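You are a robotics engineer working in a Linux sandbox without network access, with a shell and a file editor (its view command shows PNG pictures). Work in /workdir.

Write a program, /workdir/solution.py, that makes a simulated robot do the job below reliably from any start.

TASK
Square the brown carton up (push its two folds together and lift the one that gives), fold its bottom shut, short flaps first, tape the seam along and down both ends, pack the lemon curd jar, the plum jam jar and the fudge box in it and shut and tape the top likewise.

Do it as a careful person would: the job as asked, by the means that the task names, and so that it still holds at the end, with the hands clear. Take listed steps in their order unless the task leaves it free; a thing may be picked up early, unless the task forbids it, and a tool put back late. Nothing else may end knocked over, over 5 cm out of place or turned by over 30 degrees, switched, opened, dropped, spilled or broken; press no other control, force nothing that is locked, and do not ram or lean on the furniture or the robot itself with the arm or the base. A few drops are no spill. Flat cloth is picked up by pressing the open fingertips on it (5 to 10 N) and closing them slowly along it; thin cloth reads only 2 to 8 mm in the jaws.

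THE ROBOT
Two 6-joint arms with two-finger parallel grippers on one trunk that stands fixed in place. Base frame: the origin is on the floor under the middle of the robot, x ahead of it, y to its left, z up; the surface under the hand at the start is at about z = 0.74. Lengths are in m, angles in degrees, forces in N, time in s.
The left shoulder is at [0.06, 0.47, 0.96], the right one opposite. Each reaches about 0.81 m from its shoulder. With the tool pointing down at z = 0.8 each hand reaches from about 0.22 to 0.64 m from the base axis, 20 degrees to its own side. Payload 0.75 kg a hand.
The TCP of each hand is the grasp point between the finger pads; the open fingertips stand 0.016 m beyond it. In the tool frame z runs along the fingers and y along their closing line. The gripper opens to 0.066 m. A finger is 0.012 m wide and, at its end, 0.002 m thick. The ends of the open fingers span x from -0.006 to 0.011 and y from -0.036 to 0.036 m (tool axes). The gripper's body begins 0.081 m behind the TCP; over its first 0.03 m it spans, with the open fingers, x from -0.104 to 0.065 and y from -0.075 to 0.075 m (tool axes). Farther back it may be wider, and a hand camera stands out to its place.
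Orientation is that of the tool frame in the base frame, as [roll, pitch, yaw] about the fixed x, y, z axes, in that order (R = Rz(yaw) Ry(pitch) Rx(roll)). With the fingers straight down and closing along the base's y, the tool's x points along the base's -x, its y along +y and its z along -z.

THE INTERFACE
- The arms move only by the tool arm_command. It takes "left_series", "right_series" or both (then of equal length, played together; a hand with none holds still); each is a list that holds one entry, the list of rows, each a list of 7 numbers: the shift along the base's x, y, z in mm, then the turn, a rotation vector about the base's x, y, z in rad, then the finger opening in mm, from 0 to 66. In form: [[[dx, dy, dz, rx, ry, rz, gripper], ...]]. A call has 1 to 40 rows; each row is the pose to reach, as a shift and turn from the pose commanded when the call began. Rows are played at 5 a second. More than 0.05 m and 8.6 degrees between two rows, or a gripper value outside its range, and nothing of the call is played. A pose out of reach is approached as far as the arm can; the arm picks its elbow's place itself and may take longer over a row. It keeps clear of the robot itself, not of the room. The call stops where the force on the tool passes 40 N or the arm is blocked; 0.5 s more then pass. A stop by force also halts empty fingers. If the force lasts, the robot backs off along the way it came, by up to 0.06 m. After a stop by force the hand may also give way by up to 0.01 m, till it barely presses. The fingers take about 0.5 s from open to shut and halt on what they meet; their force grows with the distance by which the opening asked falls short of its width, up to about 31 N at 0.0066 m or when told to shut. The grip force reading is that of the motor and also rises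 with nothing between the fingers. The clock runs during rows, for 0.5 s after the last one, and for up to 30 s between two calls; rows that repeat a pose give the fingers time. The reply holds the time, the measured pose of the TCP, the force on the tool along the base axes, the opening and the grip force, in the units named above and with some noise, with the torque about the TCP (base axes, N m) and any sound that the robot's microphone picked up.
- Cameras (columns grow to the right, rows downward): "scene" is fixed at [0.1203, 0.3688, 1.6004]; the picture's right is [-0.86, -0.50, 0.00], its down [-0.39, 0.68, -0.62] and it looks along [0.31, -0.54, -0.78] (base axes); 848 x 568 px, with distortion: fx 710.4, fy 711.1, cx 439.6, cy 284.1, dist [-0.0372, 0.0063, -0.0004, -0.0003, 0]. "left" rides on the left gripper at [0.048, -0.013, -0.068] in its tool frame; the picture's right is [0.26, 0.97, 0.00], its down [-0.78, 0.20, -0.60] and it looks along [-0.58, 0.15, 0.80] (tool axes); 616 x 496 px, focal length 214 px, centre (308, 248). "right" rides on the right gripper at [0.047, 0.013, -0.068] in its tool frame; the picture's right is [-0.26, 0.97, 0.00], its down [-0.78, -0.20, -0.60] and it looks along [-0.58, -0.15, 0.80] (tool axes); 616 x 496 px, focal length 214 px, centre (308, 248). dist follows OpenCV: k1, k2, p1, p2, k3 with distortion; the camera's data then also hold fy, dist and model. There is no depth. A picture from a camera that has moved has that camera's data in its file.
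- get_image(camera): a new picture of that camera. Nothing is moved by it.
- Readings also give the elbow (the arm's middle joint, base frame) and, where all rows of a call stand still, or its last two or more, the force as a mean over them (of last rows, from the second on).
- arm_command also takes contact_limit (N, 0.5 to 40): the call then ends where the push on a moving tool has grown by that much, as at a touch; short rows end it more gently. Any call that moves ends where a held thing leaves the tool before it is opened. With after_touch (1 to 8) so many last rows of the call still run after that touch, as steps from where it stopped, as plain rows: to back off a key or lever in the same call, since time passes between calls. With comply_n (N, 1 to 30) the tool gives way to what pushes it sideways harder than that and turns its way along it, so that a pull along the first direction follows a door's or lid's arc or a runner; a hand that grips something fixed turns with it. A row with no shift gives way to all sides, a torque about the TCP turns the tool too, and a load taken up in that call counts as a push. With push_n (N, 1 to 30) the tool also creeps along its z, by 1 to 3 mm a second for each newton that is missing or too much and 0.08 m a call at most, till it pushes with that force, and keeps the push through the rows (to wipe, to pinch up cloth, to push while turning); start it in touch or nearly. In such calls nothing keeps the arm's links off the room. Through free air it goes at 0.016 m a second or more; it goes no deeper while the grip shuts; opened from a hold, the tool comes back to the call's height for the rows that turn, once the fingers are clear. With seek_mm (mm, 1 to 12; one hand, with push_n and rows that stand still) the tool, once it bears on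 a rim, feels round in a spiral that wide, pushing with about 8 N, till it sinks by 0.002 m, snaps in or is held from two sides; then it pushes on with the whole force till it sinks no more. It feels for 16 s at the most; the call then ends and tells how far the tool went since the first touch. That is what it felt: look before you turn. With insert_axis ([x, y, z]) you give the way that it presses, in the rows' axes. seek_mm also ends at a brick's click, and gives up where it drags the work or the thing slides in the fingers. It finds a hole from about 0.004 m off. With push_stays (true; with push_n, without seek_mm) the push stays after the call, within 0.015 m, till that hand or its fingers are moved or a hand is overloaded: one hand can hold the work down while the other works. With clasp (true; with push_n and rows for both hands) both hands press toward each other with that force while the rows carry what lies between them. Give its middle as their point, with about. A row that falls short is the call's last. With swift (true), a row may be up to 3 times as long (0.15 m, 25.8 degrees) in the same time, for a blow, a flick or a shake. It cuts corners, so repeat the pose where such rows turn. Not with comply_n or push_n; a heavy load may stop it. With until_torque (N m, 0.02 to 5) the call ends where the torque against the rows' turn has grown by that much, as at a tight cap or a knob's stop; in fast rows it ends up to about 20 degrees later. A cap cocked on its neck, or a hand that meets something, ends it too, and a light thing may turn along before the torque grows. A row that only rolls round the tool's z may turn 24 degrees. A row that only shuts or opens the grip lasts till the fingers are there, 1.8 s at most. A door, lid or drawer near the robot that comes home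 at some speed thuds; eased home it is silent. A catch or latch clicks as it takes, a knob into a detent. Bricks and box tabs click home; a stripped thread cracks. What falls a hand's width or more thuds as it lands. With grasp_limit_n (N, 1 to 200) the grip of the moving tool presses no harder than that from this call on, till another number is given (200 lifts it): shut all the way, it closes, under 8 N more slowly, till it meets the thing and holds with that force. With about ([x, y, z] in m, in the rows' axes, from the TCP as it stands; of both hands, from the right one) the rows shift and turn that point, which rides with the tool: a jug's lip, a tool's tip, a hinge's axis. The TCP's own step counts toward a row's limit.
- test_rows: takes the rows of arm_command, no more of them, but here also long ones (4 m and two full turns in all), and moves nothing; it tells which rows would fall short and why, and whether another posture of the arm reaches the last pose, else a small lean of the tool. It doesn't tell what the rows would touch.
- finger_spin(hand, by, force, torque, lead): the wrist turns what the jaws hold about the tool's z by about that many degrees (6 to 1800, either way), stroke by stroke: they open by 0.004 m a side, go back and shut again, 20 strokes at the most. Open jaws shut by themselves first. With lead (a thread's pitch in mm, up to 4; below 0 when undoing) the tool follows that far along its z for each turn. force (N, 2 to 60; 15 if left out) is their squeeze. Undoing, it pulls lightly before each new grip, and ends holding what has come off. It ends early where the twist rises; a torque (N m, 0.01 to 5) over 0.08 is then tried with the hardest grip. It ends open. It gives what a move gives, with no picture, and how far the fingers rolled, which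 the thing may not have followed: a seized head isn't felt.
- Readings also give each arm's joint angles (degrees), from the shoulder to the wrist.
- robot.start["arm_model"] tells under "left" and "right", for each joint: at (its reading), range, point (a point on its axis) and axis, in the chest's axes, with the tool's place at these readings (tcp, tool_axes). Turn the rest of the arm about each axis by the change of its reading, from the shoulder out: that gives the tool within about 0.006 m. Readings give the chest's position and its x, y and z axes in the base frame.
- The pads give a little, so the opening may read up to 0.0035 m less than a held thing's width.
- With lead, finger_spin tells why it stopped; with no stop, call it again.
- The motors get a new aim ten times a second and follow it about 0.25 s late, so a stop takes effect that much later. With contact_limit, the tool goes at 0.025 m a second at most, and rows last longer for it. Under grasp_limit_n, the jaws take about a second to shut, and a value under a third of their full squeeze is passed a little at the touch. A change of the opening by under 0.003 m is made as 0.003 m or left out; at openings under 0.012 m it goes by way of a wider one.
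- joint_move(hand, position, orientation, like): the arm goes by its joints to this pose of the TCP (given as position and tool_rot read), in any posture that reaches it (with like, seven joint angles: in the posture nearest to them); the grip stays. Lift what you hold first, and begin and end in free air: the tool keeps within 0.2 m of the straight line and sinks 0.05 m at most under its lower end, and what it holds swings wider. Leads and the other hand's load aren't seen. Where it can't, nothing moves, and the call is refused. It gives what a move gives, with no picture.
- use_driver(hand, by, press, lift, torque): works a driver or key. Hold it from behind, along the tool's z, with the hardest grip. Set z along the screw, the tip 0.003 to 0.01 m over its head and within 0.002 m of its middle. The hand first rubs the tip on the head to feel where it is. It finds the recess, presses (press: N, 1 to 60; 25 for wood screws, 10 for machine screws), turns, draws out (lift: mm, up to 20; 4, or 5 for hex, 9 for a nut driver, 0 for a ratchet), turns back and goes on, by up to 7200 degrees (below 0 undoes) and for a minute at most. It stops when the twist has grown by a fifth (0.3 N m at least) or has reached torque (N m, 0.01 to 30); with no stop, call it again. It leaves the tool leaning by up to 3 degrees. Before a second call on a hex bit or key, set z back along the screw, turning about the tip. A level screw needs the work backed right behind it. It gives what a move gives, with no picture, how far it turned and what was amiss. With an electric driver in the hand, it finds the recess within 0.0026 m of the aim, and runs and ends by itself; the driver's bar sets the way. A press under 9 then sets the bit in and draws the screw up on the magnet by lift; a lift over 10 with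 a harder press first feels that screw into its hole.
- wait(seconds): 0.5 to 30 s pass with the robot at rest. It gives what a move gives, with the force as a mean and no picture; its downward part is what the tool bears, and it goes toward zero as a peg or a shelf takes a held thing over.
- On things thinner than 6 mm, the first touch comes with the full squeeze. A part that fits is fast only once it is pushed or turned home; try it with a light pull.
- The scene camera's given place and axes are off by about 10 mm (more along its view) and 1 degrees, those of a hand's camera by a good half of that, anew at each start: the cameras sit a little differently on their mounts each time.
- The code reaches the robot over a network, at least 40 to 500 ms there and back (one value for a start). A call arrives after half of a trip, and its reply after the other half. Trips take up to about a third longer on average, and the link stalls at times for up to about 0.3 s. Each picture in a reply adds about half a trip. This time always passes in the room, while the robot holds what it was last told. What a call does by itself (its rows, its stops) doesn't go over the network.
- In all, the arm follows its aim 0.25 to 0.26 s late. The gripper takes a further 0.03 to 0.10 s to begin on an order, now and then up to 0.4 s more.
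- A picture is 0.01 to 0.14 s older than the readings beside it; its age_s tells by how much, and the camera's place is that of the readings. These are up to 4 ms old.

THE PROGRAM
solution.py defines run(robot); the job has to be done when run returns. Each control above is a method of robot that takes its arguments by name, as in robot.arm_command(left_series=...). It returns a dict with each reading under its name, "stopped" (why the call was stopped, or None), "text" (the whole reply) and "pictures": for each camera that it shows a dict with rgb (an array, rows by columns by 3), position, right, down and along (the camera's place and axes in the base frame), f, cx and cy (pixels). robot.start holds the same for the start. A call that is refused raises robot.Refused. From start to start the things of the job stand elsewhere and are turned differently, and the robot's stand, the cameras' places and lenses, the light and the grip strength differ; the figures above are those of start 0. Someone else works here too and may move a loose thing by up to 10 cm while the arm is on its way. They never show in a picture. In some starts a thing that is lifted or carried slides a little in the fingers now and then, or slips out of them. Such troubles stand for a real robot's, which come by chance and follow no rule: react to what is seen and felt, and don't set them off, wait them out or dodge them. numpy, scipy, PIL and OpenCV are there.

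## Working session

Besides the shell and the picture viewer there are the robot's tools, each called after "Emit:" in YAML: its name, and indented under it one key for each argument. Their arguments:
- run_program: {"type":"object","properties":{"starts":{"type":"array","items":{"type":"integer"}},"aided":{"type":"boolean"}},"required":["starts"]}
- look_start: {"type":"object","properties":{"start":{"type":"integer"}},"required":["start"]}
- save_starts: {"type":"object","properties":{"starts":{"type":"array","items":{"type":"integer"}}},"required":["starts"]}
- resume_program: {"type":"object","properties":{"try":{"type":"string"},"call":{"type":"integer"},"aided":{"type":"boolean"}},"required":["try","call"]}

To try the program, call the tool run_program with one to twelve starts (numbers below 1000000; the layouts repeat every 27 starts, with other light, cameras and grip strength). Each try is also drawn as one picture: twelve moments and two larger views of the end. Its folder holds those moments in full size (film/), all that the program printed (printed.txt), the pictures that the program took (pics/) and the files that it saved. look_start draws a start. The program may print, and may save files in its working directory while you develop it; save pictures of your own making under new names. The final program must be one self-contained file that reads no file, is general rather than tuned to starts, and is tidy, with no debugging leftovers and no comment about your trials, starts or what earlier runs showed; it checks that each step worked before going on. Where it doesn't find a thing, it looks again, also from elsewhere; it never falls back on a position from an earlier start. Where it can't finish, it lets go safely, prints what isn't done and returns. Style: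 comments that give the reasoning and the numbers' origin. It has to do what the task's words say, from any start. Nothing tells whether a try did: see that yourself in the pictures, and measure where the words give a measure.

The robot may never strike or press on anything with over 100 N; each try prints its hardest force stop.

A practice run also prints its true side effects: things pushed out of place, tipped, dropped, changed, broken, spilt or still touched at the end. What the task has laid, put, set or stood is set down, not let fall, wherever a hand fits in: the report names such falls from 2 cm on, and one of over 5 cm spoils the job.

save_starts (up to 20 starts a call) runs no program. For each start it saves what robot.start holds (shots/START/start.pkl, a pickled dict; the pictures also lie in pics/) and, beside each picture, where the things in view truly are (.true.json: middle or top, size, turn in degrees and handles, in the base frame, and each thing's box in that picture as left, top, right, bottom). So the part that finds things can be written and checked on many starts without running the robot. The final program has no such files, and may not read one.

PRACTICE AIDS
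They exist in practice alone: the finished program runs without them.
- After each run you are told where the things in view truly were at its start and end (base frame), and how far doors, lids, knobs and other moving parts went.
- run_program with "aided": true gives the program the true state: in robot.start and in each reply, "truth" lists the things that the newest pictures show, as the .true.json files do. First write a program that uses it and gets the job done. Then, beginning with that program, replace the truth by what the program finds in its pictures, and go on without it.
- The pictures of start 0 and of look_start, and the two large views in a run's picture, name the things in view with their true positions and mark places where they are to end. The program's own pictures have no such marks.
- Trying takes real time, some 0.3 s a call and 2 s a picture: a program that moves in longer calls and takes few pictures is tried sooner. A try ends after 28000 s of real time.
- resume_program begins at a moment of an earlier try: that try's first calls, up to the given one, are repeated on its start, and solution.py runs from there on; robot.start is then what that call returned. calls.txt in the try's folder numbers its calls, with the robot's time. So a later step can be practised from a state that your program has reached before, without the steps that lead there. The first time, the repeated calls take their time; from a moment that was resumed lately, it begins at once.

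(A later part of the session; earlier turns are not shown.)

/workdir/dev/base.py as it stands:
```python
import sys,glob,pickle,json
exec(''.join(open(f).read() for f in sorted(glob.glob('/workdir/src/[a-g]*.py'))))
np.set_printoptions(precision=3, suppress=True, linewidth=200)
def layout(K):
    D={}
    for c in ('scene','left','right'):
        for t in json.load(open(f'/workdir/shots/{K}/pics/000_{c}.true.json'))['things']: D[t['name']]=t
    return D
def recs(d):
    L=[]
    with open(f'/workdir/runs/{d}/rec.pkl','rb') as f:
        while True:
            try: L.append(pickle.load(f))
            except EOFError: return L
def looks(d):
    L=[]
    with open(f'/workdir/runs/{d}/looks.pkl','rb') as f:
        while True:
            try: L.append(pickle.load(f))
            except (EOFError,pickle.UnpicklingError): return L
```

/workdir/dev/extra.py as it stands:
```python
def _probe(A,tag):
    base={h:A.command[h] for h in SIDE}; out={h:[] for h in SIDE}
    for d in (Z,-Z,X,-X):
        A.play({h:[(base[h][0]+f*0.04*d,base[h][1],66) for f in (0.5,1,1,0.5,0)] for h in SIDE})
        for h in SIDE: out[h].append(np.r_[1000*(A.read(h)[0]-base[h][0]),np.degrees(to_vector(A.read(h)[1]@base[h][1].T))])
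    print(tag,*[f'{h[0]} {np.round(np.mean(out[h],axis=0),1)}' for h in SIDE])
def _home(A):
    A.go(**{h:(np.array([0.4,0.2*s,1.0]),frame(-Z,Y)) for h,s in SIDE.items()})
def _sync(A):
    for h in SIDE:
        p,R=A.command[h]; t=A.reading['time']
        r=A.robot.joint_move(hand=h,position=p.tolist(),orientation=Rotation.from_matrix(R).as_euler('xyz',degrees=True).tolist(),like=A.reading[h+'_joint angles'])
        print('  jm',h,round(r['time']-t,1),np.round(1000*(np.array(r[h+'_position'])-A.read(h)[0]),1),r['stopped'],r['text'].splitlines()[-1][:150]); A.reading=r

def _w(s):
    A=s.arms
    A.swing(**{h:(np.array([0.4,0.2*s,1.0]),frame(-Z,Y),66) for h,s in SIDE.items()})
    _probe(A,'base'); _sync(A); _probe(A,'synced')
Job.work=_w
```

```bash
cd /workdir; cat src/f_eyes.py; cat dev/harness.py
```

```text
# ---------------------------------------------------------------- the eyes

# Where the left and the right hand look over the table from: x, y, the yaw that the camera faces
# and the fingers' dip. The turned wrists also bring out the joints' offsets.
LOOKOUTS = [((0.28, 0.12, -15, 90), (0.28, -0.36, 15, 90)), ((0.44, 0.15, 15, 70), (0.44, -0.4, -20, 75)),
            ((0.35, 0.04, -40, 72), (0.3, -0.74, 10, 90))]
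# Each new look over the table is from somewhat elsewhere.
LOOKOUT_SHIFTS = np.array([[0, 0, 0], [0.03, -0.05, 0], [0, 0.05, 0.02]])
EVERYWHERE = (0.45, -0.35, 0), 0.65    # the middle and the radius of what the arms reach
MATCH = 0.62    # the least score of a fit that is believed


def likeliest(fits):
    """The key and the fit with the best score, of fits that may be None."""
    return max(fits.items(), key=lambda item: item[1].score if item[1] else 0)


class Eyes:
    """Finds the things with the hand cameras, and learns from that where the hands truly are."""

    def __init__(self, arms):
        self.arms = arms
        # A root of the covariance of both arms' joint offsets, in degrees.
        self.joint_doubt = np.diag([1.0, 1, 1, 3, 3, 3] * 2)
        self.mounts, self.whites = {}, {}
        self.goods, self.gun, self.carton = {}, None, None
        self.gun_grip = None    # the gun's middle and axes, in tool axes
        self.shots = [(hand, arms.robot.start["pictures"][hand], arms.read(hand)) for hand in SIDE]
        self.shifts = itertools.cycle(LOOKOUT_SHIFTS)

    def shoot(self, hand):
        return hand, self.arms.robot.get_image(camera=hand)["pictures"][hand], self.arms.read(hand)

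    def develop(self, shots):
        return [View(hand, picture, read, self.mounts[hand], self.whites[hand]) for hand, picture, read in shots]

    def views(self, *hands):
        return self.develop([self.shoot(hand) for hand in hands])

    def calibrate(self, shots):
        """Takes each camera's white from the table, and its place on the hand from where it shows
        the open fingers. They alone are dark in all of its pictures."""
        for hand in SIDE:
            pictures = [picture for taken_by, picture, _ in shots if taken_by == hand]
            pixels = pictures[-1]["rgb"].reshape(-1, 3).astype(np.float32)
            self.whites[hand] = np.median(pixels[pixels[:, 1] >= np.percentile(pixels[:, 1], 60)], axis=0)
            (p, R), given = next(read for taken_by, _, read in shots if taken_by == hand), pictures[0]
            mount = R.T @ (given["position"] - p), R.T @ np.column_stack([given[k] for k in ("right", "down", "along")])
            brightest = np.max([picture["rgb"] for picture in pictures], axis=0)
            view = View(hand, dict(given, rgb=brightest), (0 * Z, np.eye(3)), mount, self.whites[hand])
            view.slack = 0.007, 0.012
            fit = max((Fit(finger_shape, [0], [1], [view], reach) for reach in (20, 40)), key=lambda fit: fit.score)
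            self.mounts[hand] = fit.views[0].camera() if fit.score > 0 else mount

    def reckon(self, views):
        """Gives the views the poses and the slack that follow from what is known of the joints."""
        for view in views:
            view.pose = self.arms.by_offsets(view.hand, view.read)
            view.joint_slack = jacobian(view.hand, *view.pose) @ np.split(self.joint_doubt, 2)[view.hand == "right"]
            view.slack = 0.0025, 0.014
        return views

    def learn(self, fit):
        """Takes over what a fit says about the hands. The offsets stay a little in doubt, since
        they also stand for the joints' play."""
        arms, (change, covariance) = self.arms, fit.joints
        for hand, part in zip(SIDE, np.split(self.joint_doubt @ change, 2)):
            arms.offsets[hand][JOINTS] += part
        self.joint_doubt = np.linalg.cholesky(self.joint_doubt @ covariance @ self.joint_doubt.T + 0.02 * np.eye(12))
        for view in fit.views:
            p, R = arms.by_offsets(view.hand, view.read)
            if np.array_equal(view.read[0], arms.read(view.hand)[0]):
                arms.error[view.hand] = view.pose[0] - p, view.pose[1] @ R.T

    @staticmethod
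    def match(shape, guess, spread, views, radius=0, turn=0, allowed=lambda values: True, thorough=False):
        """The best fit at the guess or, failing that, within a radius and a turn of it; or None.
        A thorough search is not content with a fit that is only fair."""
        best, guess = None, np.array(guess, float)
        places = filter(allowed, search(shape, guess, views, radius, turn) if radius else ())
        for rough in itertools.chain([guess], itertools.islice(places, 5)):
            for reach in (14, 30, 60):
                fit = Fit(shape, rough, spread, views, reach)
                if allowed(fit.values) and fit.score > (best.score if best else MATCH):
                    best = fit
                if best and best.score > 0.85:
                    return best
            if best and not thorough:
                break
        return best

    # ------------------------------------------------------------ finding in given views

    def match_carton(self, state, views, guess, radius, turn):
        _, angle, upper, _ = STATES[state]
        # Flaps stand still until they are first folded; shut ones are held.
        flaps = [1 if state in ("flat", "lying") or fold == 90 else 8 if fold else 3 for fold in upper]
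        spread = [0.03, 0.03, 10, 1 if state == "flat" else 5 if state in ("lying", "bottom up") else 2, *flaps]
        return self.match(carton_shape(state), [*guess, angle, *upper], spread, self.reckon(views), radius, turn)

    def take_carton(self, state, fit):
        self.learn(fit)
        self.carton = Carton(level(fit.values), fit.values[2])
        self.carton.state, self.carton.angle, self.carton.flaps = state, fit.values[3], fit.values[4:]

    def find_gun(self, views, guess, radius, turn):
        fit = self.match(gun_shape, guess, [0.03, 0.03, 10], self.reckon(views), radius, turn)
        if fit:
            self.learn(fit)
            self.gun = Thing(level(fit.values, GUN_HEIGHT), fit.values[2], GUN)
        return fit

    def find_good(self, name, sizes, views, guess, radius, foot=TABLE):
        """Finds a good that has one of these sizes along its axes, that is, stands or lies. The jars
        are alike but for their contents, so each is the one that the other is not."""
        taken = [good.centre[:2] for key, good in self.goods.items() if key != name]
        size, fit = likeliest({size: self.match(
            lambda values: SHAPES[size](values, foot), guess, [0.03, 0.03, 20], self.reckon(views), radius, 90 * (size != JAR),
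            lambda values: all(np.linalg.norm(values[:2] - other) > 0.04 for other in taken), len(sizes) > 1) for size in sizes})
        if not fit:
            return None
        self.goods[name] = good = Good(level(fit.values, foot + size[2] / 2), fit.values[2], size)
        if good.lying:    # its outline is too soft to learn from
            ahead, behind = (sum(view.ribs(good, end) for view in fit.views) for end in (1, -1))
            good.move_to(good.centre, good.yaw + 180 * (behind > ahead))
        else:
            self.learn(fit)
        return fit

    # ------------------------------------------------------------ looking over the table

    def look_from(self, lookouts, shift, hands=SIDE):
        shots = []
        for lookout in lookouts:
            self.arms.swing(**{hand: (*drawn_in(hand, (shift + (x, y, 1.11), slanted(heading(yaw), dip, False))), 66)
                               for hand, (x, y, yaw, dip) in zip(SIDE, lookout) if hand in hands})
            shots += [self.shoot(hand) for hand in hands]
        return shots

    @property
    def surveyed(self):
        return self.carton and self.gun and len(self.goods) == len(PACKING)

    def survey(self):
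        """Finds all the things at the start. Two lookouts mostly show them; else a third is added."""
        shift = next(self.shifts)
        for lookouts in (LOOKOUTS[:2], LOOKOUTS[2:]):
            self.shots += self.look_from(lookouts, shift)
            self.calibrate(self.shots)
            views = self.develop(self.shots)
            fit = None if self.carton else self.match_carton("flat", views, (0.45, -0.2, -90), 0.3, 90)
            if fit:
                self.take_carton("flat", fit)
            if not self.gun:
                self.find_gun(views, (0.45, -0.45, 0), 0.3, 180)
            for name in PACKING:
                if name not in self.goods:
                    self.find_good(name, SIZES[name][:1], views, (0.5, 0, 0), 0.4)
            if self.surveyed:
                return
        raise Trouble("the carton, the gun and the three goods are not all to be seen")

    def look_over(self, *expected):
        """Finds the things anew. The carton is in an expected state, with shut flaps perhaps sprung
        ajar; or else in any."""
        views = self.develop(self.look_from(LOOKOUTS, next(self.shifts)))
        states = [state for state in STATES if state in expected or state.replace("ajar", "shut") in expected]
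        for names in (states, [state for state in STATES if state not in states]):
            state, fit = likeliest({state: self.match_carton(state, views, self.carton.values, 0.2, 90) for state in names})
            if fit:
                self.take_carton(state, fit)
                break
        else:
            raise Trouble("the carton is in no state that is known")
        self.find_gun(views, self.gun.values, 0.4, 180)
        # First each good near its place, so that a jar that has strayed is not taken for the other.
        loose = [name for name, good in self.goods.items() if not good.packed]
        for name in [name for name in loose if not self.find_good(name, SIZES[name], views, self.goods[name].values, 0.13)]:
            self.find_good(name, SIZES[name], views, *EVERYWHERE)

    def look_for_gun(self):
        views = self.develop(self.look_from(LOOKOUTS[::2], next(self.shifts), ["right"]))
        self.find_gun(views, self.gun.values, 0.25, 180)

    # ------------------------------------------------------------ looking again, from where the hands are

    @staticmethod
    def unmoved(name, before, now):
        if np.linalg.norm(level(now.centre - before.centre)) > 0.035 or abs(now.turn_from(before)) > 20:
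            raise Trouble(f"the {name} is not where it was")
        return now

    def box(self, state, *hands, steady=True):
        before = self.carton
        views = self.views(*hands)
        for view in views:
            if self.arms.holding[view.hand] == FUDGE_GRIP:    # its label would pass for the table
                view.ignore(block(0.012 * Z, 0.1 * X, 0.055 * Y, 0.045 * Z))
        fit = self.match_carton(state, views, before.values, 0.12, 30)
        if not fit:
            raise Trouble(f"the carton is not seen to be {state}")
        self.take_carton(state, fit)
        return self.unmoved("carton", before, self.carton) if steady else self.carton

    def good(self, name, hand, foot=TABLE):
        """Also makes sure that no good near it has been moved, perhaps into the hand's way."""
        before, (view,) = self.goods[name], self.views(hand)
        for other, good in list(self.goods.items()):
            if other != name and not good.packed and np.linalg.norm(good.centre - before.centre) < 0.22:
                self.find_good(other, [good.size], [view], good.values, 0.11)
                self.unmoved(other, good, self.goods[other])
        if foot > TABLE:    # the carton's floor lies in shade
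            view.light *= 4
        if not self.find_good(name, [before.size], [view], before.values, 0.12, foot):
            raise Trouble(f"the {name} is not to be seen")
        return self.unmoved(name, before, self.goods[name])

    def gun_on_table(self):
        before = self.gun
        if not self.find_gun(self.views("right"), before.values, 0.12, 30):
            raise Trouble("the gun is not to be seen")
        return self.unmoved("gun", before, self.gun)

    def gun_in_hand(self):
        """Measures how the gun sits in the fingers. It can slide and turn in the pads' plane."""
        offset, turn = self.gun_grip
        view, = self.views("right")
        view.pose, view.slack = (0 * Z, np.eye(3)), (0.002, 0.01)

        def grip(values):
            axes = from_vector(values[3:]) @ turn
            return values[:3] + axes @ turn.T @ offset, axes
        fit = self.match(lambda values: gun_layers(*grip(values)), np.zeros(6), [0.012, 0.002, 0.008, 0.03, 0.2, 0.03], [view])
        if not fit:
            raise Trouble("the gun is not seen in the fingers")
        self.gun_grip = grip(fit.values)

    def roller(self):
        """How far the roller is from where it is reckoned to be, by the left camera; or None."""
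        (p, R), (offset, turn), (view,) = self.arms.pose("right"), self.gun_grip, self.views("left")
        view.pose = self.arms.pose("left")
        fit = self.match(lambda v: roller_layers(p + R @ offset + v[:3], R @ turn @ from_vector(v[3:])),
                         np.zeros(6), [0.015] * 3 + [0.003] * 3, [view])
        return fit and fit.values[:3]

    def strip(self, top, tail=0.04):
        """How plainly the hands see tape on both sides of the seam, every 0.01 m along it and
        down the end walls. Each camera counts for the faces that are turned to it."""
        box, half = self.carton, LENGTH / 2 + CARD
        stations = [(along * X + top * Z, Z) for along in np.linspace(-0.095, 0.095, 20)]
        stations += [(end * half * X + (top - down) * Z, end * X) for end in (-1, 1) for down in np.arange(0.01, tail + 0.001, 0.01)]
        seen = np.zeros((len(stations), 2))
        for view in self.views(*SIDE):
            view.pose = self.arms.pose(view.hand)
            for sides, (place, normal) in zip(seen, stations):
                place = box.centre + box.axes @ place
                if (view.camera()[0] - place) @ box.axes @ normal > 0:
                    shown = view.shows("tape", place + np.outer(np.r_[-12:-4, 5:13] / 1000, box.n))
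                    sides[:] = np.maximum(sides, np.nan_to_num(shown).reshape(2, -1).mean(axis=1))
        return seen.min(axis=1)

# ---------------- practice harness (not part of the final program) ----------------
import pickle as _pk, builtins as _bi, traceback as _tb, os as _os
_out=open('out.txt','w',buffering=1)
def print(*a,**k): _bi.print(*a,file=_out,**k)
def _pack(r):
    r=dict(r)
    if 'pictures' in r: r['pictures']={c:dict(p,rgb=cv2.imencode('.png',p['rgb'],[cv2.IMWRITE_PNG_COMPRESSION,1])[1]) for c,p in r['pictures'].items()}
    return r
def _unpack(r):
    r=dict(r)
    if 'pictures' in r: r['pictures']={c:dict(p,rgb=cv2.imdecode(p['rgb'],1)) for c,p in r['pictures'].items()}
    return r
def _load(d):
    L=[]
    with open(d+'/rec.pkl','rb') as f:
        while True:
            try: L.append(_pk.load(f))
            except EOFError: return L
def _same(a,b):
    if isinstance(a,dict): return a.keys()==b.keys() and all(_same(a[k],b[k]) for k in a)
    if isinstance(a,(str,bool)) or a is None: return a==b
    return np.shape(a)==np.shape(b) and np.allclose(a,b,atol=0.05)
class _Rec:
    def __init__(s,robot,resume):
        s.r=robot; s.Refused=robot.Refused; s.f=open('rec.pkl','wb'); s.n=0; s.old=[]; s.truths=[]
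        s.start=robot.start
        if resume:
            s.old=_load('/workdir/runs/'+resume[0])[:resume[1]+1]; s.start=_unpack(s.old[0][2])
        _pk.dump(('start',{},_pack(s.start)),s.f)
    def __getattr__(s,name):
        def call(**kw):
            r=call0(**kw)
            if name!='get_image': s.truths=[]
            s.truths.append(r.get('truth',[])); return r
        def call0(**kw):
            s.n+=1
            if s.n<len(s.old):
                nm,k,r=s.old[s.n]
                if nm!=name: raise RuntimeError(f'replay differs at call {s.n}: {nm} / {name}')
                if not _same(k,kw): print(f'!! replay args differ at call {s.n}')
                _pk.dump((nm,k,r),s.f); s.f.flush()
                if s.n==len(s.old)-1: print('======== live from here')
                return _unpack(r)
            try: r=getattr(s.r,name)(**kw)
            except s.Refused as e:
                s.n-=1; print('REFUSED',name,e); raise
            _pk.dump((name,kw,_pack(r)),s.f); s.f.flush()
            return r
        return call
_run=run
def run(robot):
    global REC
    REC=_Rec(robot,RESUME)
    try: _run(REC)
    except SystemExit: pass
    except Exception: print(_tb.format_exc()); _bi.print(_tb.format_exc().splitlines()[-1])
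    print('END',JOB.taped,JOB.arms.reading['time'],JOB.arms.offsets)
def _methods(src):
    import ast
    src=src.split('# ---- practice stand-in')[0]
    return {(c.name,f.name):f for c in ast.parse(src).body if isinstance(c,ast.ClassDef) for f in c.body if isinstance(f,ast.FunctionDef) and not f.decorator_list}
def _chain():
    """while calls are replayed, methods that have changed since run as they were then"""
    import ast,glob
    new=_methods(''.join(open(f).read() for f in sorted(glob.glob('/workdir/src/[a-g]*.py')))); res=RESUME; lim=10**9; V=[]
    while res:
        src=open(f'/workdir/runs/{res[0]}/solution.py').read(); lim=min(lim,res[1]); V.insert(0,(lim,_methods(src)))
        res=eval(re.findall(r'^RESUME=(.*)$',src,flags=re.M)[0])
    for key in {k for _,M in V for k in M if k not in new or ast.dump(M[k])!=ast.dump(new[k])}:
        fs=[]
        for lim,M in V:
            ns={}
            if key in M: exec(compile(ast.Module([M[key]],[]),'old','exec'),globals(),ns); fs.append((lim,ns[key[1]]))
        cls=globals()[key[0]]
        if key[1]=='__init__' or key==('Arms','play'): continue
        def make(fs,now):
            def call(*a,**k): return next((f for lim,f in fs if REC.n<lim),now or fs[-1][1])(*a,**k)
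            return call
        setattr(cls,key[1],make(fs,getattr(cls,key[1],None)))
if RESUME: _chain()
```

```bash
cd /workdir; cat src/g1_goods.py src/g3_folder.py
```

```text
# ---------------------------------------------------------------- the work

CLEAR = 0.99    # fingertips at this height pass over the carton with its flaps up
# Out of the other arm's way, with the fingers down.
REST = {hand: (np.array([0.30, 0.42 * side, 1.04]), frame(-Z, Y), 66) for hand, side in SIDE.items()}
# What the arms stand on, with the 0.01 m that the robot keeps clear of it.
PLATFORM = Thing((0, 0, 0.42), 0, (0.38, 1.2, 0.84))
# Where the carton stands while both hands crease the bottom's short flaps.
CREASING_PLACE = np.array([0.41, -0.08, 0])
# Where it stands for taping and packing. With the seam at this yaw the right arm stays short
# of its full stretch and of its straight wrist all along the strip.
WORK_PLACE, WORK_YAW = np.array([0.39, -0.08, 0]), -22


class Worker:
    def __init__(self, arms, eyes):
        self.arms, self.eyes = arms, eyes

    def make_way(self, hand):
        """Takes the other hand to its own side."""
        other = "left" if hand == "right" else "right"
        if self.arms.aim(other)[0][1] * SIDE[other] < 0.35:
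            self.arms.swing(**{other: REST[other]})


def hand_outline():
    """Points on the open gripper, in tool axes: fingers, their rail, the camera, its mount and the wrist."""
    points = []
    for z, x, y in ((0.016, 0.011, 0.036), (-0.015, 0.019, 0.049), (-0.045, 0.027, 0.062),
                    (-0.065, 0.027, 0.075)):
        points += [(a * x, b * y, z) for a in (-1, 0, 1) for b in (-1, 1)]
    for x, z in ((0.06, -0.065), (-0.06, -0.09), (-0.115, -0.09), (-0.115, -0.13), (0.06, -0.2), (-0.06, -0.2)):
        points += [(x, y, z) for y in (-0.03, 0, 0.03)]
    return np.array(points)


def clearance(pose, others):
    """How far the gripper stays from the table, the platform and the other things."""
    points = pose[0] + hand_outline() @ pose[1].T
    gaps = [points[6:, 2].min() - TABLE]
    for other in others + [PLATFORM]:
        local = np.abs((points - other.centre) @ other.axes) - np.array(other.size) / 2
        gaps.append(np.linalg.norm(np.maximum(local, 0), axis=1).min())
    return min(gaps)


class Packer(Worker):
    """Moves the goods: first out of the way, later into the carton."""

    taken = None    # the hand that holds a good, its name, and the pose that the hand took it in
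    leftmost = 0

    def others(self, name):
        return [good for key, good in self.eyes.goods.items() if key != name] + [self.eyes.gun]

    def best_grip(self, hand, good, others, tilts=range(-70, 71, 5), offset=0):
        """The grip that has the most room and the least tilt; or None.

        The fingers close level, across the fudge box or the jar. Tilting about the closing line
        adds reach, and so does an offset from the fudge box's middle; for that last resort less
        margin will do.
        """
        best = None
        for yaw, side, tilt in itertools.product(good.closing_yaws(), (1, -1), tilts):
            R = about(heading(yaw), tilt) @ frame(-Z, side * heading(yaw))
            point = good.centre - offset * (good.size == FUDGE) * unit(level(R[:, 2]) + 1e-6)
            pose = level(point, good.grip_height(tilt)), R
            margin = self.arms.comfort(hand, pose, raised(pose, 0.05), raised(pose, 0.1))
            if margin < 6 - 150 * offset:
                continue
            room = clearance(pose, others)
            score = (2000 * min(room, 0.025) + 4 * min(margin, 12) - abs(tilt)
                     - abs(inverse(hand, *pose)[6]) / 20)
            if room > 0.004 and (best is None or score > best[0]):
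                best = score, pose

    def best_put(self, hand, good, pose, place, size, others):
        """How a good that is held by this grip had best stand at a place, with this size along
        its axes; or None. It is turned as suits this arm and the right one, if that takes it next."""
        choices = []
        for yaw in range(0, 360, 15):
            there = Good(level(place, TABLE + size[2] / 2), yaw, size)
            goal = there.carry(good, pose)
            margin = self.arms.comfort(hand, goal, raised(goal, 0.05), raised(goal, 0.1))
            if margin >= 8 and clearance(goal, others) > 0.004:
                wrist = np.abs(inverse(hand, *goal) - inverse(hand, *pose))[4:].sum()
                choices.append((wrist / 30 - min(margin, 15), yaw, there))
        for _, _, there in sorted(choices):
            if there.lying and hand == "right":
                # With its lid toward the shoulder, the jar is easiest to stand up.
                if there.u @ unit(level(shoulder(hand) - place)) > 0.85:
                    return there
            elif hand == "right" or self.best_grip("right", there, others, range(-40, 41, 10)):
                return there
            elif there.round:
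                break
        return None

    def pick(self, hand, name, pose):
        """Takes a good and lifts it over the others. Returns the pose that the hand took it in."""
        arms, good = self.arms, self.eyes.goods[name]

        def look():
            seen = good if good.lying else self.eyes.good(name, hand)
            return seen.centre + pose[0] - good.centre, about(Z, seen.turn_from(good)) @ pose[1]
        self.make_way(hand)
        arms.swing(**{hand: (*raised(pose, 0.1), 66)})
        grip = look()
        arms.go(0.1, **{hand: raised(grip, 0.04)})
        # Seen from less than 0.05 m above, a lid mirrors the room and loses its colour.
        if arms.point(hand, self.eyes.mounts[hand][0])[2] > good.top + 0.05:
            grip = look()
        arms.settle(**{hand: raised(grip, 0.035)})
        arms.shift(0.08, **{hand: -0.035 * Z})
        # Friction alone leaves the hand up to 0.008 m short.
        if arms.pose(hand)[0][2] > grip[0][2] + 0.012:
            raise Trouble(f"the hand does not come down to the {name}")
        arms.settle(1, **{hand: grip})
        arms.grip(hand, 200 if good.round else FUDGE_GRIP)
        self.taken = hand, name, arms.pose(hand)
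        self.check_held(hand, name)
        arms.go(0.1, **{hand: raised(grip, 0.11)})
        self.check_held(hand, name)
        return self.taken[2]

    def holds(self, hand, name):
        return abs(self.arms.width(hand) - 1000 * self.eyes.goods[name].width) < 7

    def check_held(self, hand, name):
        if not self.holds(hand, name):
            raise Trouble(f"the fingers do not hold the {name}")

    def put(self, hand, pose):
        """Sets down what the hand holds in this pose, and lifts the hand clear."""
        arms = self.arms
        arms.swing(**{hand: raised(pose, 0.11)})
        arms.go(0.12, **{hand: raised(pose, 0.02)})
        arms.settle(1, **{hand: raised(pose, 0.02)})
        self.taken = None
        arms.set_down(hand, 0.02)
        arms.release(hand)
        arms.shift(0.12, **{hand: 0.1 * Z})

    def put_back(self):
        """After a trouble: a good that is still held goes back to where it was taken from."""
        if not self.taken:
            return
        arms, (hand, name, pose) = self.arms, self.taken
        arms.grip(hand, arms.holding[hand])    # fingers that have just lost it are still closing
        if self.holds(hand, name):
            if np.linalg.norm(level(arms.pose(hand)[0] - pose[0])) > 0.02:
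                arms.rise(CLEAR, [hand])
                arms.swing(**{hand: (level(pose[0], CLEAR), pose[1])})
                self.put(hand, pose)
            else:
                arms.go(0.06, **{hand: pose})
        self.taken = None

    def move_good(self, hand, name, pose, there):
        """Carries a good to a free place on the table."""
        planned = self.eyes.goods[name]
        if planned.lying:
            # From the grip the camera would look along the jar, so it is seen from above first.
            above = planned.centre + 0.12 * Z, slanted(unit(level(planned.centre - shoulder(hand))), 90, False)
            self.make_way(hand)
            self.arms.swing(**{hand: (*drawn_in(hand, above), 66)})
            seen = self.eyes.good(name, hand)
            if seen.u @ planned.u < 0:    # its lid is at the other end, which calls for another plan
                return
            pose = seen.carry(planned, pose)
        pose = self.pick(hand, name, pose)
        pose, self.eyes.goods[name] = there.carry(self.eyes.goods[name], pose), there
        self.put(hand, pose)
        self.eyes.good(name, hand)

    def handover_places(self, name):
        """Free places beside the carton, the nearest to the right arm first. The table reaches
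        0.04 m past x = 0.33 and y = 0.085, and as far left as any good has stood."""
        places = [np.array([x, y, 0]) for x in np.arange(0.33, 0.5, 0.02)
                  for y in np.arange(max(0.085, self.leftmost - 0.01), -0.08, -0.02)]
        free = [place for place in places if self.eyes.carton.distance(place) > 0.055
                and all(np.linalg.norm(level(other.centre) - place) > 0.1 for other in self.others(name))]
        return sorted(free, key=lambda place: np.linalg.norm(place - shoulder("right")))

    def plan_move(self, name, stores, offset):
        """The hand, the grip and the place for a good's next move toward the store; or None.

        A jar that has fallen over is stood up by a grip that leans over its lid by about half of
        the quarter turn. Where no arm can take it so, it is first moved as it lies.
        """
        good, others = self.eyes.goods[name], self.others(name)
        stores = [store for store in stores if all(np.linalg.norm(level(other.centre) - store) > 0.08 for other in others)]
        ways = [([tilt], JAR) for tilt in (35, 45, 55) if good.lying] + [(range(-70, 71, 5), good.size)]
        for (tilts, size), hand in itertools.product(ways, ("right", "left")):
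            pose = self.best_grip(hand, good, others, tilts, offset)
            for place in () if not pose else stores if hand == "right" else self.handover_places(name):
                there = self.best_put(hand, good, pose, place, size, others)
                if there:
                    return hand, name, pose, there
        return None

    def clear_goods(self):
        """Stands the goods beyond the gun, where the right hand can take them from above."""
        goods = self.eyes.goods
        self.leftmost = max(self.leftmost, *(good.centre[1] for good in goods.values()))
        beyond = self.eyes.gun.centre[1] - 0.2
        stores = [np.array([x, beyond - y, 0]) for x, y in ((0.36, 0.11), (0.47, 0), (0.36, 0))]

        def stored(good):
            return good.packed or good.centre[1] < beyond + 0.1 and not good.lying and self.best_grip("right", good, [], [0])
        for _ in range(10):
            waiting = sorted((name for name, good in goods.items() if not stored(good)),
                             key=lambda name: np.linalg.norm(goods[name].centre - shoulder("right")))
            if not waiting:
                return
            plans = (self.plan_move(name, stores, offset) for offset in (0, 0.015, 0.03) for name in waiting)
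            plan = next(filter(None, plans), None)
            if not plan:
                break
            self.move_good(*plan)
        raise Trouble("no hand can take the " + " or the ".join(waiting))

    def pack(self, name):
        """Puts a good in its place in the carton, with the fingers closing along its length.

        The fudge box goes across the near end, tipped so that the gripper's rail stays inside
        the flaps. The jars come down well clear of it, and are then slid up to it, out of the
        far flap's sweep.
        """
        arms, eyes = self.arms, self.eyes
        good = eyes.goods[name]
        pose = self.best_grip("right", good, self.others(name), [0])
        if not pose:
            raise Trouble(f"the right hand cannot take the {name} from above")
        depth = self.pick("right", name, pose)[0][2] - TABLE
        along, aside, tip, slide = PACKING[name]

        def goal():
            box = eyes.carton
            R = about(box.n, tip) @ frame(-Z, -box.u)
            height = depth * cosd(tip) + good.width / 2 * sind(tip)
            return level(box.centre, TABLE + 2 * CARD + height) + along * box.u + aside * box.n, R

        def lookout():
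            return level(eyes.carton.centre, CLEAR + 0.02), frame(-Z, -eyes.carton.u)
        arms.swing(right=swung("right", lookout(), -10))
        arms.swing(right=lookout())
        eyes.box("spread", "right")
        arms.go(0.12, right=[raised(goal(), 0.17), raised(goal(), 0.11)])
        arms.settle(right=raised(goal(), 0.11))
        self.check_held("right", name)
        arms.shift(0.08, right=-0.07 * Z)
        arms.set_down("right", 0.04)
        if arms.pose("right")[0][2] > goal()[0][2] + 0.015:
            raise Trouble(f"the {name} does not come down to the carton's floor")
        if slide:
            arms.shift(0.05, right=0.008 * Z - slide * eyes.carton.u)
            arms.set_down("right", 0.006)
        self.taken, there = None, arms.pose("right")
        eyes.goods[name] = Good(level(there[0], good.centre[2] + 2 * CARD), eyes.carton.yaw + 90, good.size)
        arms.release("right", 1000 * good.width + 8)
        arms.go(0.1, right=[raised(there, 0.1), raised(there, 0.17), (*lookout(), 66)])
        eyes.good(name, "right", TABLE + 2 * CARD)


class Folder(Worker):
    """Folds the flaps. A fingertip's place is given as s, inward from a flap's hinge, and its
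    height above that; its force as a push inward and a press down."""

    @staticmethod
    def fold_arc(moment, angles=(0, 20, 45, 70, 90), radii=(0.056,) * 5):
        """Places and forces of a fingertip that folds a flap."""
        return [(r * sind(a), r * cosd(a) + 0.002, (moment / r * min(1, a / 20) + 1) * cosd(a),
                 (moment / r + 2) * sind(a)) for a, r in zip(angles, radii)]

    def creasing(self, hand, top, inward, s, height, opening=66, push=0.0, press=0.0):
        """The inner fingertip at a short flap, the other one behind it. The tool leans along the
        hinge as far as the arm needs to reach."""
        box = self.eyes.carton
        R = frame(-Z + 0.18 * inward + (0.15 if top == BOTTOM_UP else 0.55) * box.n, -box.u)
        point = level(box.centre, top - CARD + height) + (s - LENGTH / 2) * inward
        tip = TIP + Y * np.sign(R[:, 1] @ inward) * opening / 2000
        return (*touching(hand, point, R, tip, push * inward - press * Z), opening)

    def crease(self, top, ends, holding=None):
        """Folds short flaps down and pinches them against their walls, so that they stay shut
        by themselves: a long flap jams on one that has sprung back by more than 9 degrees.

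        `ends` gives each creasing hand's way into the carton. `holding(s, height, push, press)`
        is the left hand's pose where it folds the other flap just level and keeps it there.
        """
        arms = self.arms

        def poses(s, height, push=0.0, press=0.0, opening=66):
            return {hand: self.creasing(hand, top, inward, s, height, opening, push, press)
                    for hand, inward in ends.items()}

        way = [(-0.025, 0.055, 0, 0)] + self.fold_arc(SHORT_MOMENT, radii=(0.055,) * 3 + (0.052, 0.045))
        arms.go(0.07, **together([dict(poses(*step), **({"left": holding(*step)} if holding else {}))
                                  for step in way]))
        arms.go(0.06, **poses(0.042, -0.028, press=6, opening=60))
        for s, opening in ((0.03, 40), (0.02, 26), (0.014, 19), (0.01, 14)):
            arms.go(0.03, hold=1, **poses(s, -0.028, press=6, opening=opening))
        arms.go(0.08, **poses(0.04, -0.022, press=4, opening=60))
        arms.go(0.15, **together([poses(0.04, 0.04), poses(-0.03, 0.11)]))

    def crease_bottom(self):
        def ends():
            return {hand: side * self.eyes.carton.u for hand, side in SIDE.items()}
        self.arms.swing(**{hand: self.creasing(hand, BOTTOM_UP, inward, -0.04, 0.11) for hand, inward in ends().items()})
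        self.eyes.box("bottom up", "left", "right")
        self.crease(BOTTOM_UP, ends())
        self.eyes.box("creased", "left", "right")

    def across(self, top, s, height, dip, push=0.0, press=0.0, yaw=0):
        """The left fingertips, side by side, at the left long flap. They stay on the near half of
        the carton, since the tape starts at the far end."""
        box = self.eyes.carton
        point = level(box.centre, top + height) + ((WIDTH + CARD) / 2 - s) * box.n - 0.04 * box.u
        R = slanted(about(Z, yaw) @ -box.n, dip, True)
        return (*touching("left", point, R, EDGE, -push * box.n - press * Z), 50 + yaw / 2)

    def on_seam(self, top, height=0.0, press=12):
        """One left fingertip on each long flap, and the camera looking along the seam."""
        return self.across(top, (WIDTH + CARD) / 2 + 0.004, height, 28, press=press, yaw=30)

    def straddling(self, top, along, s, height, push=0.0, press=0.0):
        """The right hand's upper fingertip at the right long flap. When that flap is shut, the
        lower one lies on the wall and backs the carton against the left hand."""
        box = self.eyes.carton
        point = level(box.centre, top + height) + (s - (WIDTH + CARD) / 2) * box.n + along * box.u
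        R = frame(box.n * cosd(50) - Z * sind(50), box.n)
        return (*touching("right", point, R, TIP + 0.033 * Y, push * box.n - press * Z), 66)

    def take_over_seam(self, top, along):
        """With both long flaps down, the left hand slides on over the seam and keeps them so."""
        self.arms.go(0.08, left=[self.across(top, 0.058, 0.008, 28, press=3), self.on_seam(top, 0.008, 3),
                                 self.on_seam(top, 0.002)])
        self.arms.go(right=[self.straddling(top, along, 0.02, 0.03), self.straddling(top, along, -0.06, 0.11)])

    def shut_long_flaps(self):
        """Both long flaps are folded at once, since the empty carton would tip under one push."""
        arms = self.arms
        top, shut = (UPRIGHT, "top shut") if self.eyes.carton.state == "top ajar" else (BOTTOM_UP, "bottom shut")
        arms.swing(left=self.across(top, -0.07, 0.1, 35), right=self.straddling(top, -0.04, -0.06, 0.11))
        self.eyes.box(self.eyes.carton.state, "left", "right")
        for way in ([(-0.03, 0.06, 0, 0)], self.fold_arc(LONG_MOMENT, radii=(0.058, 0.059, 0.061, 0.057, 0.054))):
            arms.go(0.06, left=[self.across(top, s, height, 35, push, press) for s, height, push, press in way],
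                    right=[self.straddling(top, -0.04, *step) for step in way])
        self.take_over_seam(top, -0.04)
        self.eyes.box(shut, "left", "right")

    def spreading(self, s, height, push=0.0, press=0.0):
        """Each hand's outer fingertip at a long top flap; here s and the push count outward."""
        box, poses = self.eyes.carton, {}
        for hand, side in SIDE.items():
            R = frame(-Z + (0.45 * box.u - 0.55 * box.n if hand == "left" else 0.3 * box.n), box.n)
            point = level(box.centre, UPRIGHT + height) + (WIDTH / 2 + s) * side * box.n - 0.02 * box.u
            poses[hand] = (*touching(hand, point, R, TIP - 0.033 * side * Y, push * side * box.n - press * Z), 66)
        return poses

    def spread_long_flaps(self):
        """Folds both long top flaps outward at once; they rest 55 degrees out, which lets the
        gripper's camera and mount come down far enough to set the goods on the floor."""
        self.arms.swing(**self.spreading(-0.02, 0.14))
        self.eyes.box("upright", "left", "right")
        way = [(-0.02, 0.11), (-0.02, 0.055)] + self.fold_arc(LONG_MOMENT, (0, 20, 45, 70, 90, 105), (0.055,) * 6)
        way += [(0.055, 0.01), (0.04, 0.05), (0.03, 0.15)]
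        self.arms.go(0.08, **together([self.spreading(*step) for step in way]))
        self.eyes.box("spread", "left", "right")

    def shut_top(self):
        """The goods leave room to crease only the far short flap; the left hand keeps the near one
        down, one fingertip by its hinge, until the right long flap lies over both."""
        arms, eyes, top = self.arms, self.eyes, UPRIGHT

        def holding(s, height, push=0.0, press=0.0):
            box = eyes.carton
            point = level(box.centre, top - CARD + height) + (1.2 * s - LENGTH / 2) * box.u + 0.035 * box.n
            return (*touching("left", point, slanted(-box.n, 70, True), EDGE - 0.024 * Y,
                              push * box.u - 1.5 * press * Z), 44)

        arms.swing(**self.spreading(0.03, 0.15))
        eyes.box(eyes.carton.state, "left", "right")
        arms.swing(left=holding(-0.035, 0.14), right=self.creasing("right", top, -eyes.carton.u, -0.04, 0.14))
        self.crease(top, {"right": -eyes.carton.u}, holding)
        arms.swing(right=self.straddling(top, 0.02, -0.1, 0.12))
        eyes.box("half shut", "right")
        lead_in = [(-0.095, 0.025, 0, 0), (-0.045, 0.042, 2, 0)]
        way = lead_in + self.fold_arc(LONG_MOMENT, radii=(0.058, 0.059, 0.061, 0.055, 0.05))
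        arms.go(0.06, right=[self.straddling(top, 0.02, *step) for step in way])
        arms.go(left=[holding(0.045, 0.04), holding(0.045, 0.14)])
        # The right hand pushes back as hard as the left one pushes: where the carton gives way,
        # the fingertip comes down too near the hinge to fold the flap.
        arms.swing(left=self.across(top, -0.115, 0.1, 35))
        way = lead_in + self.fold_arc(LONG_MOMENT, radii=(0.058, 0.059, 0.061, 0.061, 0.058))
        arms.go(0.06, left=[self.across(top, s, height, 35, push, press) for s, height, push, press in way],
                right=[self.straddling(top, 0.02, 0.05, 0.002, step[2], 7) for step in way])
        self.take_over_seam(top, 0.02)
        eyes.box("top shut", "left", "right")
```

```bash
cd /workdir; cat dev/dry.py | head -120; cat dev/s.sh; cat dev/sub.py
```

```text
# dry.py layouts... : kinematic dry run with a perfect robot and blind eyes
exec(open('/workdir/dev/base.py').read())
import inspect,collections
class Mock:
    class Refused(Exception): pass
    def __init__(s,K):
        s.start=pickle.load(open(f'/workdir/shots/{K}/start.pkl','rb')); s.r={k:v for k,v in s.start.items() if k!='pictures'}; s.t=0; s.n=0; s.worst={}; s.q={}
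    def arm_command(s,**kw):
        st=[f for f in inspect.stack(0) if isinstance(f.frame.f_locals.get('self'),(Worker,Job,Eyes))]; where='<'.join(f'{f.function}:{f.lineno}' for f in st[:2]); s.r=dict(s.r); s.n+=1
        for h in SIDE:
            if h+'_series' not in kw: continue
            p0=np.array(s.r[h+'_position']); R0=Rotation.from_euler('xyz',s.r[h+'_tool_rot'],degrees=True).as_matrix(); rows=np.array(kw[h+'_series'][0]); pp,Rp=p0,R0
            for row in rows:
                p,R=p0+row[:3]/1000,from_vector(row[3:6])@R0
                assert np.linalg.norm(p-pp)<0.0501 and np.linalg.norm(to_vector(R@Rp.T))<0.1501 and 0<=row[6]<=66,where
                pp,Rp=p,R; m=J.arms.comfort(h,(p,R))
                if m<5:
                    try: q=inverse(h,p,R)[JOINTS]; kind=['stretch','straight','q1','q2','q4','q5','q6','q7'][np.argmin([(0.605-np.linalg.norm(p-HAND*R[:,2]-shoulder(h)))/0.002,q[4]-8,*np.minimum(q-LOW,HIGH-q)])]
                    except Trouble: kind='far'
                    k=h[0]+' '+where+' '+kind; s.worst[k]=round(min(m,s.worst.get(k,99)))
            w=row[6]
            if w==0 and 'grasp_limit_n' in kw: w=next((1000*J.eyes.goods[f.frame.f_locals['name']].width if f.function=='pick' else 21 for f in st if f.function in('pick','fetch_gun')),3); s.q[h]=w
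            elif w==0: w=s.q.get(h,0)
            else: s.q[h]=0
            s.r[h+'_position']=p; s.r[h+'_tool_rot']=Rotation.from_matrix(R).as_euler('xyz',degrees=True); s.r[h+'_gripper_width']=w/1000
        s.t+=len(rows)/5+0.7; s.r.update(text='heard: snap, rip',stopped=None,time=s.t); return s.r
    def wait(s,**kw): return s.r
    def get_image(s,camera): return {'pictures':{camera:None}}
class Blind(Eyes):
    def survey(s):
        s.look_from(LOOKOUTS,0*Z)
        D=layout(K); s.mounts={h:(np.array([0.048,0,-0.068]),None) for h in SIDE}
        for n,t in zip(PACKING,('fudge box','lemon curd jar','plum jam jar')): s.goods[n]=Good(D[t]['centre'],D[t]['yaw'],SIZES[n][0])
        t=D.get('red tape gun',{'centre':[0.5,-0.6,0.769],'yaw':0}); s.gun=Thing(t['centre'],t['yaw'],GUN)
        t=D['brown carton inside']; s.carton=Carton(level(np.array(t['top'])+0.042*heading(t['yaw']+90)+0.075*heading(t['yaw'])),t['yaw'])
    def box(s,state,*h,steady=True):
        if state=='flat' and not steady and (len(h)==2 or int(K)%2): s.carton.move_to(s.carton.centre,-90)
        s.carton.state=state; s.carton.flaps=STATES[state][2]; s.carton.angle=STATES[state][1]; return s.carton
    def good(s,name,*a): return s.goods[name]
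    def gun_on_table(s): return s.gun
    def gun_in_hand(s): pass
    def roller(s): return 0*Z
    def strip(s,*a): return np.ones(3)
    def tape_on(s,*a): return 1
    def look_over(s,*a): raise SystemExit
    def look_for_gun(s): s.look_from(LOOKOUTS[::2],next(s.shifts),['right'])
Eyes=Blind
_T0=Trouble
exec(open('/workdir/dev/dry_patch.py').read())
ALL=collections.defaultdict(list)
for K in (range(27) if sys.argv[1]=='all' else sys.argv[1:]):
    rob=Mock(K); J=Job(rob)
    try: J.work()
    except BaseException as e:
        import traceback; print(K,'FAILED',traceback.format_exc()[-160:] if not isinstance(e,SystemExit) else '')
    for k,v in rob.worst.items(): ALL[k].append((K,v))
    print(K,round(rob.t),end='; ')
print()
for k,v in ALL.items(): print(k,v if len(v)<6 else (len(v),min(x[1] for x in v)))
#!/bin/bash
# s.sh RUNPREFIX : short summary of each start
for d in /workdir/runs/$1_start*; do echo "== $(basename $d)"; grep -a "STRIP\|^Trouble\|^Once\|TROUBLE\|NO \|^END\|Not done\|Error\|thud\|not seen" $d/out.txt | grep -av "^Trouble: stopped\|NO good" | sed -e "s/ {'left': array.*//" -e 's/(the readings.*//' | cut -c1-170 | head -${2:-14}; done
def sub(f,a,b):
    f='/workdir/'+f; s=open(f).read(); assert s.count(a)==1,(f,a,s.count(a)); open(f,'w').write(s.replace(a,b))
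```

```bash
cd /workdir; rm dev/extra.py; bash dev/s.sh 089 12; tail -8 runs/089_start20/out.txt | cut -c1-250; tail -5 runs/089_start20/calls.txt | cut -c1-250
```

```text
== 089_start19
Trouble: the fudge box is not where it was
[70] TROUBLE in ['pick', 'move_good', 'clear_goods'] 1162 stopped in row 6 (left hand): the held thing left the tool; the commanded pose is now the measured one
Trouble: the left fingertips have slid onto the flat carton
Trouble: the left fingertips have slid onto the flat carton
Trouble: the left fingertips have slid onto the flat carton
Trouble: the left fingertips have slid onto the flat carton
Trouble: the left fingertips have slid onto the flat carton
Trouble: the left fingertips have slid onto the flat carton
Trouble: the left fingertips have slid onto the flat carton
Trouble: the left fingertips have slid onto the flat carton
Not done: square the carton up, shut its bottom, tape its bottom and turn it over, pack it, shut its top, tape its top
END {} 538.2
== 089_start20
[229] TROUBLE in ['strip_whole', 'tape', 'tape_bottom'] 1923 a pose was out of reach
Trouble: a pose was out of reach
Once more, since the roller does not come to the carton's near edge
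Once more, since the roller does not come to the carton's near edge
Once more, since the roller does not come to the carton's near edge
Once more, since the roller does not come to the carton's near edge
Trouble: the roller does not come to the carton's near edge
Once more, since the roller does not come to the carton's near edge
Once more, since the roller does not come to the carton's near edge
Once more, since the roller does not come to the carton's near edge
Once more, since the roller does not come to the carton's near edge
Trouble: the roller does not come to the carton's near edge
== 089_start21
[246] STRIP near ..5##### ###########998887777 999997.. far
[447] STRIP near 666689## ########999988777777 98999### far
END {'bottom': True, 'top': True} 779.3
== 089_start22
[251] STRIP near ..6##### #############9988788 99888511 far
[454] STRIP near 67789### ###########998887788 77889### far
END {'bottom': True, 'top': True} 895.4
== 089_start23
[250] TROUBLE in ['strip_whole', 'tape', 'tape_bottom'] 1923 a pose was out of reach
Trouble: a pose was out of reach
Trouble: the right hand cannot reach [ 0.57 -0.24  0.99]
Trouble: the right hand cannot reach [ 0.58 -0.24  0.99]
Trouble: the right hand cannot reach [ 0.59 -0.24  0.99]
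Trouble: the right hand cannot reach [ 0.6  -0.24  0.99]
[619] NO gun_in_hand  r s0.60 u0 [ 0  0 -1 -8  0  0] 
Once more, since the gun is not seen in the fingers
[654] NO gun_in_hand  r s0.58 u0 [ 0  0 -1 -7 -3  0] 
Once more, since the gun is not seen in the fingers
[689] NO gun_in_hand  r s0.60 u0 [ 0  0 -1 -9 -5 -1] 
Once more, since the gun is not seen in the fingers
== 089_start24
[227] STRIP near ..6##### ##########9998877766 99987511 far
[431] STRIP near 77889### #########99988776667 8899#### far
END {'bottom': True, 'top': True} 801.9
== 089_start26
[275] STRIP near ..8##### #########99999887776 9988731. far
[310] TROUBLE in ['pick', 'pack', 'pack_and_close'] 1162 stopped in row 6 (right hand): the held thing left the tool; the commanded pose is now the measured one
[504] STRIP near 77789### ########999888777767 888999## far
END {'bottom': True, 'top': True} 997.4
Trouble: the right hand cannot reach [ 0.53 -0.11  1.19]
Trouble: the right hand cannot reach [ 0.53 -0.11  1.19]
Trouble: the right hand cannot reach [ 0.53 -0.11  1.19]
Trouble: the right hand cannot reach [ 0.53 -0.11  1.19]
Trouble: the right hand cannot reach [ 0.53 -0.11  1.19]
Trouble: the right hand cannot reach [ 0.53 -0.11  1.19]
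Not done: tape its bottom and turn it over, pack it, shut its top, tape its top
END {} 2658.3 {'left': array([ 0.897,  0.535,  0.   , -0.59 , -1.123,  2.853, -2.691]), 'right': array([-0.316, -1.507,  0.   ,  2.012,  0.356, -0.061,  0.2  ])}
1371 2649.1 s get_image
1372 2651.7 s arm_command
1373 2653.4 s arm_command
1374 2653.8 s get_image
1375 2658.3 s arm_command
```

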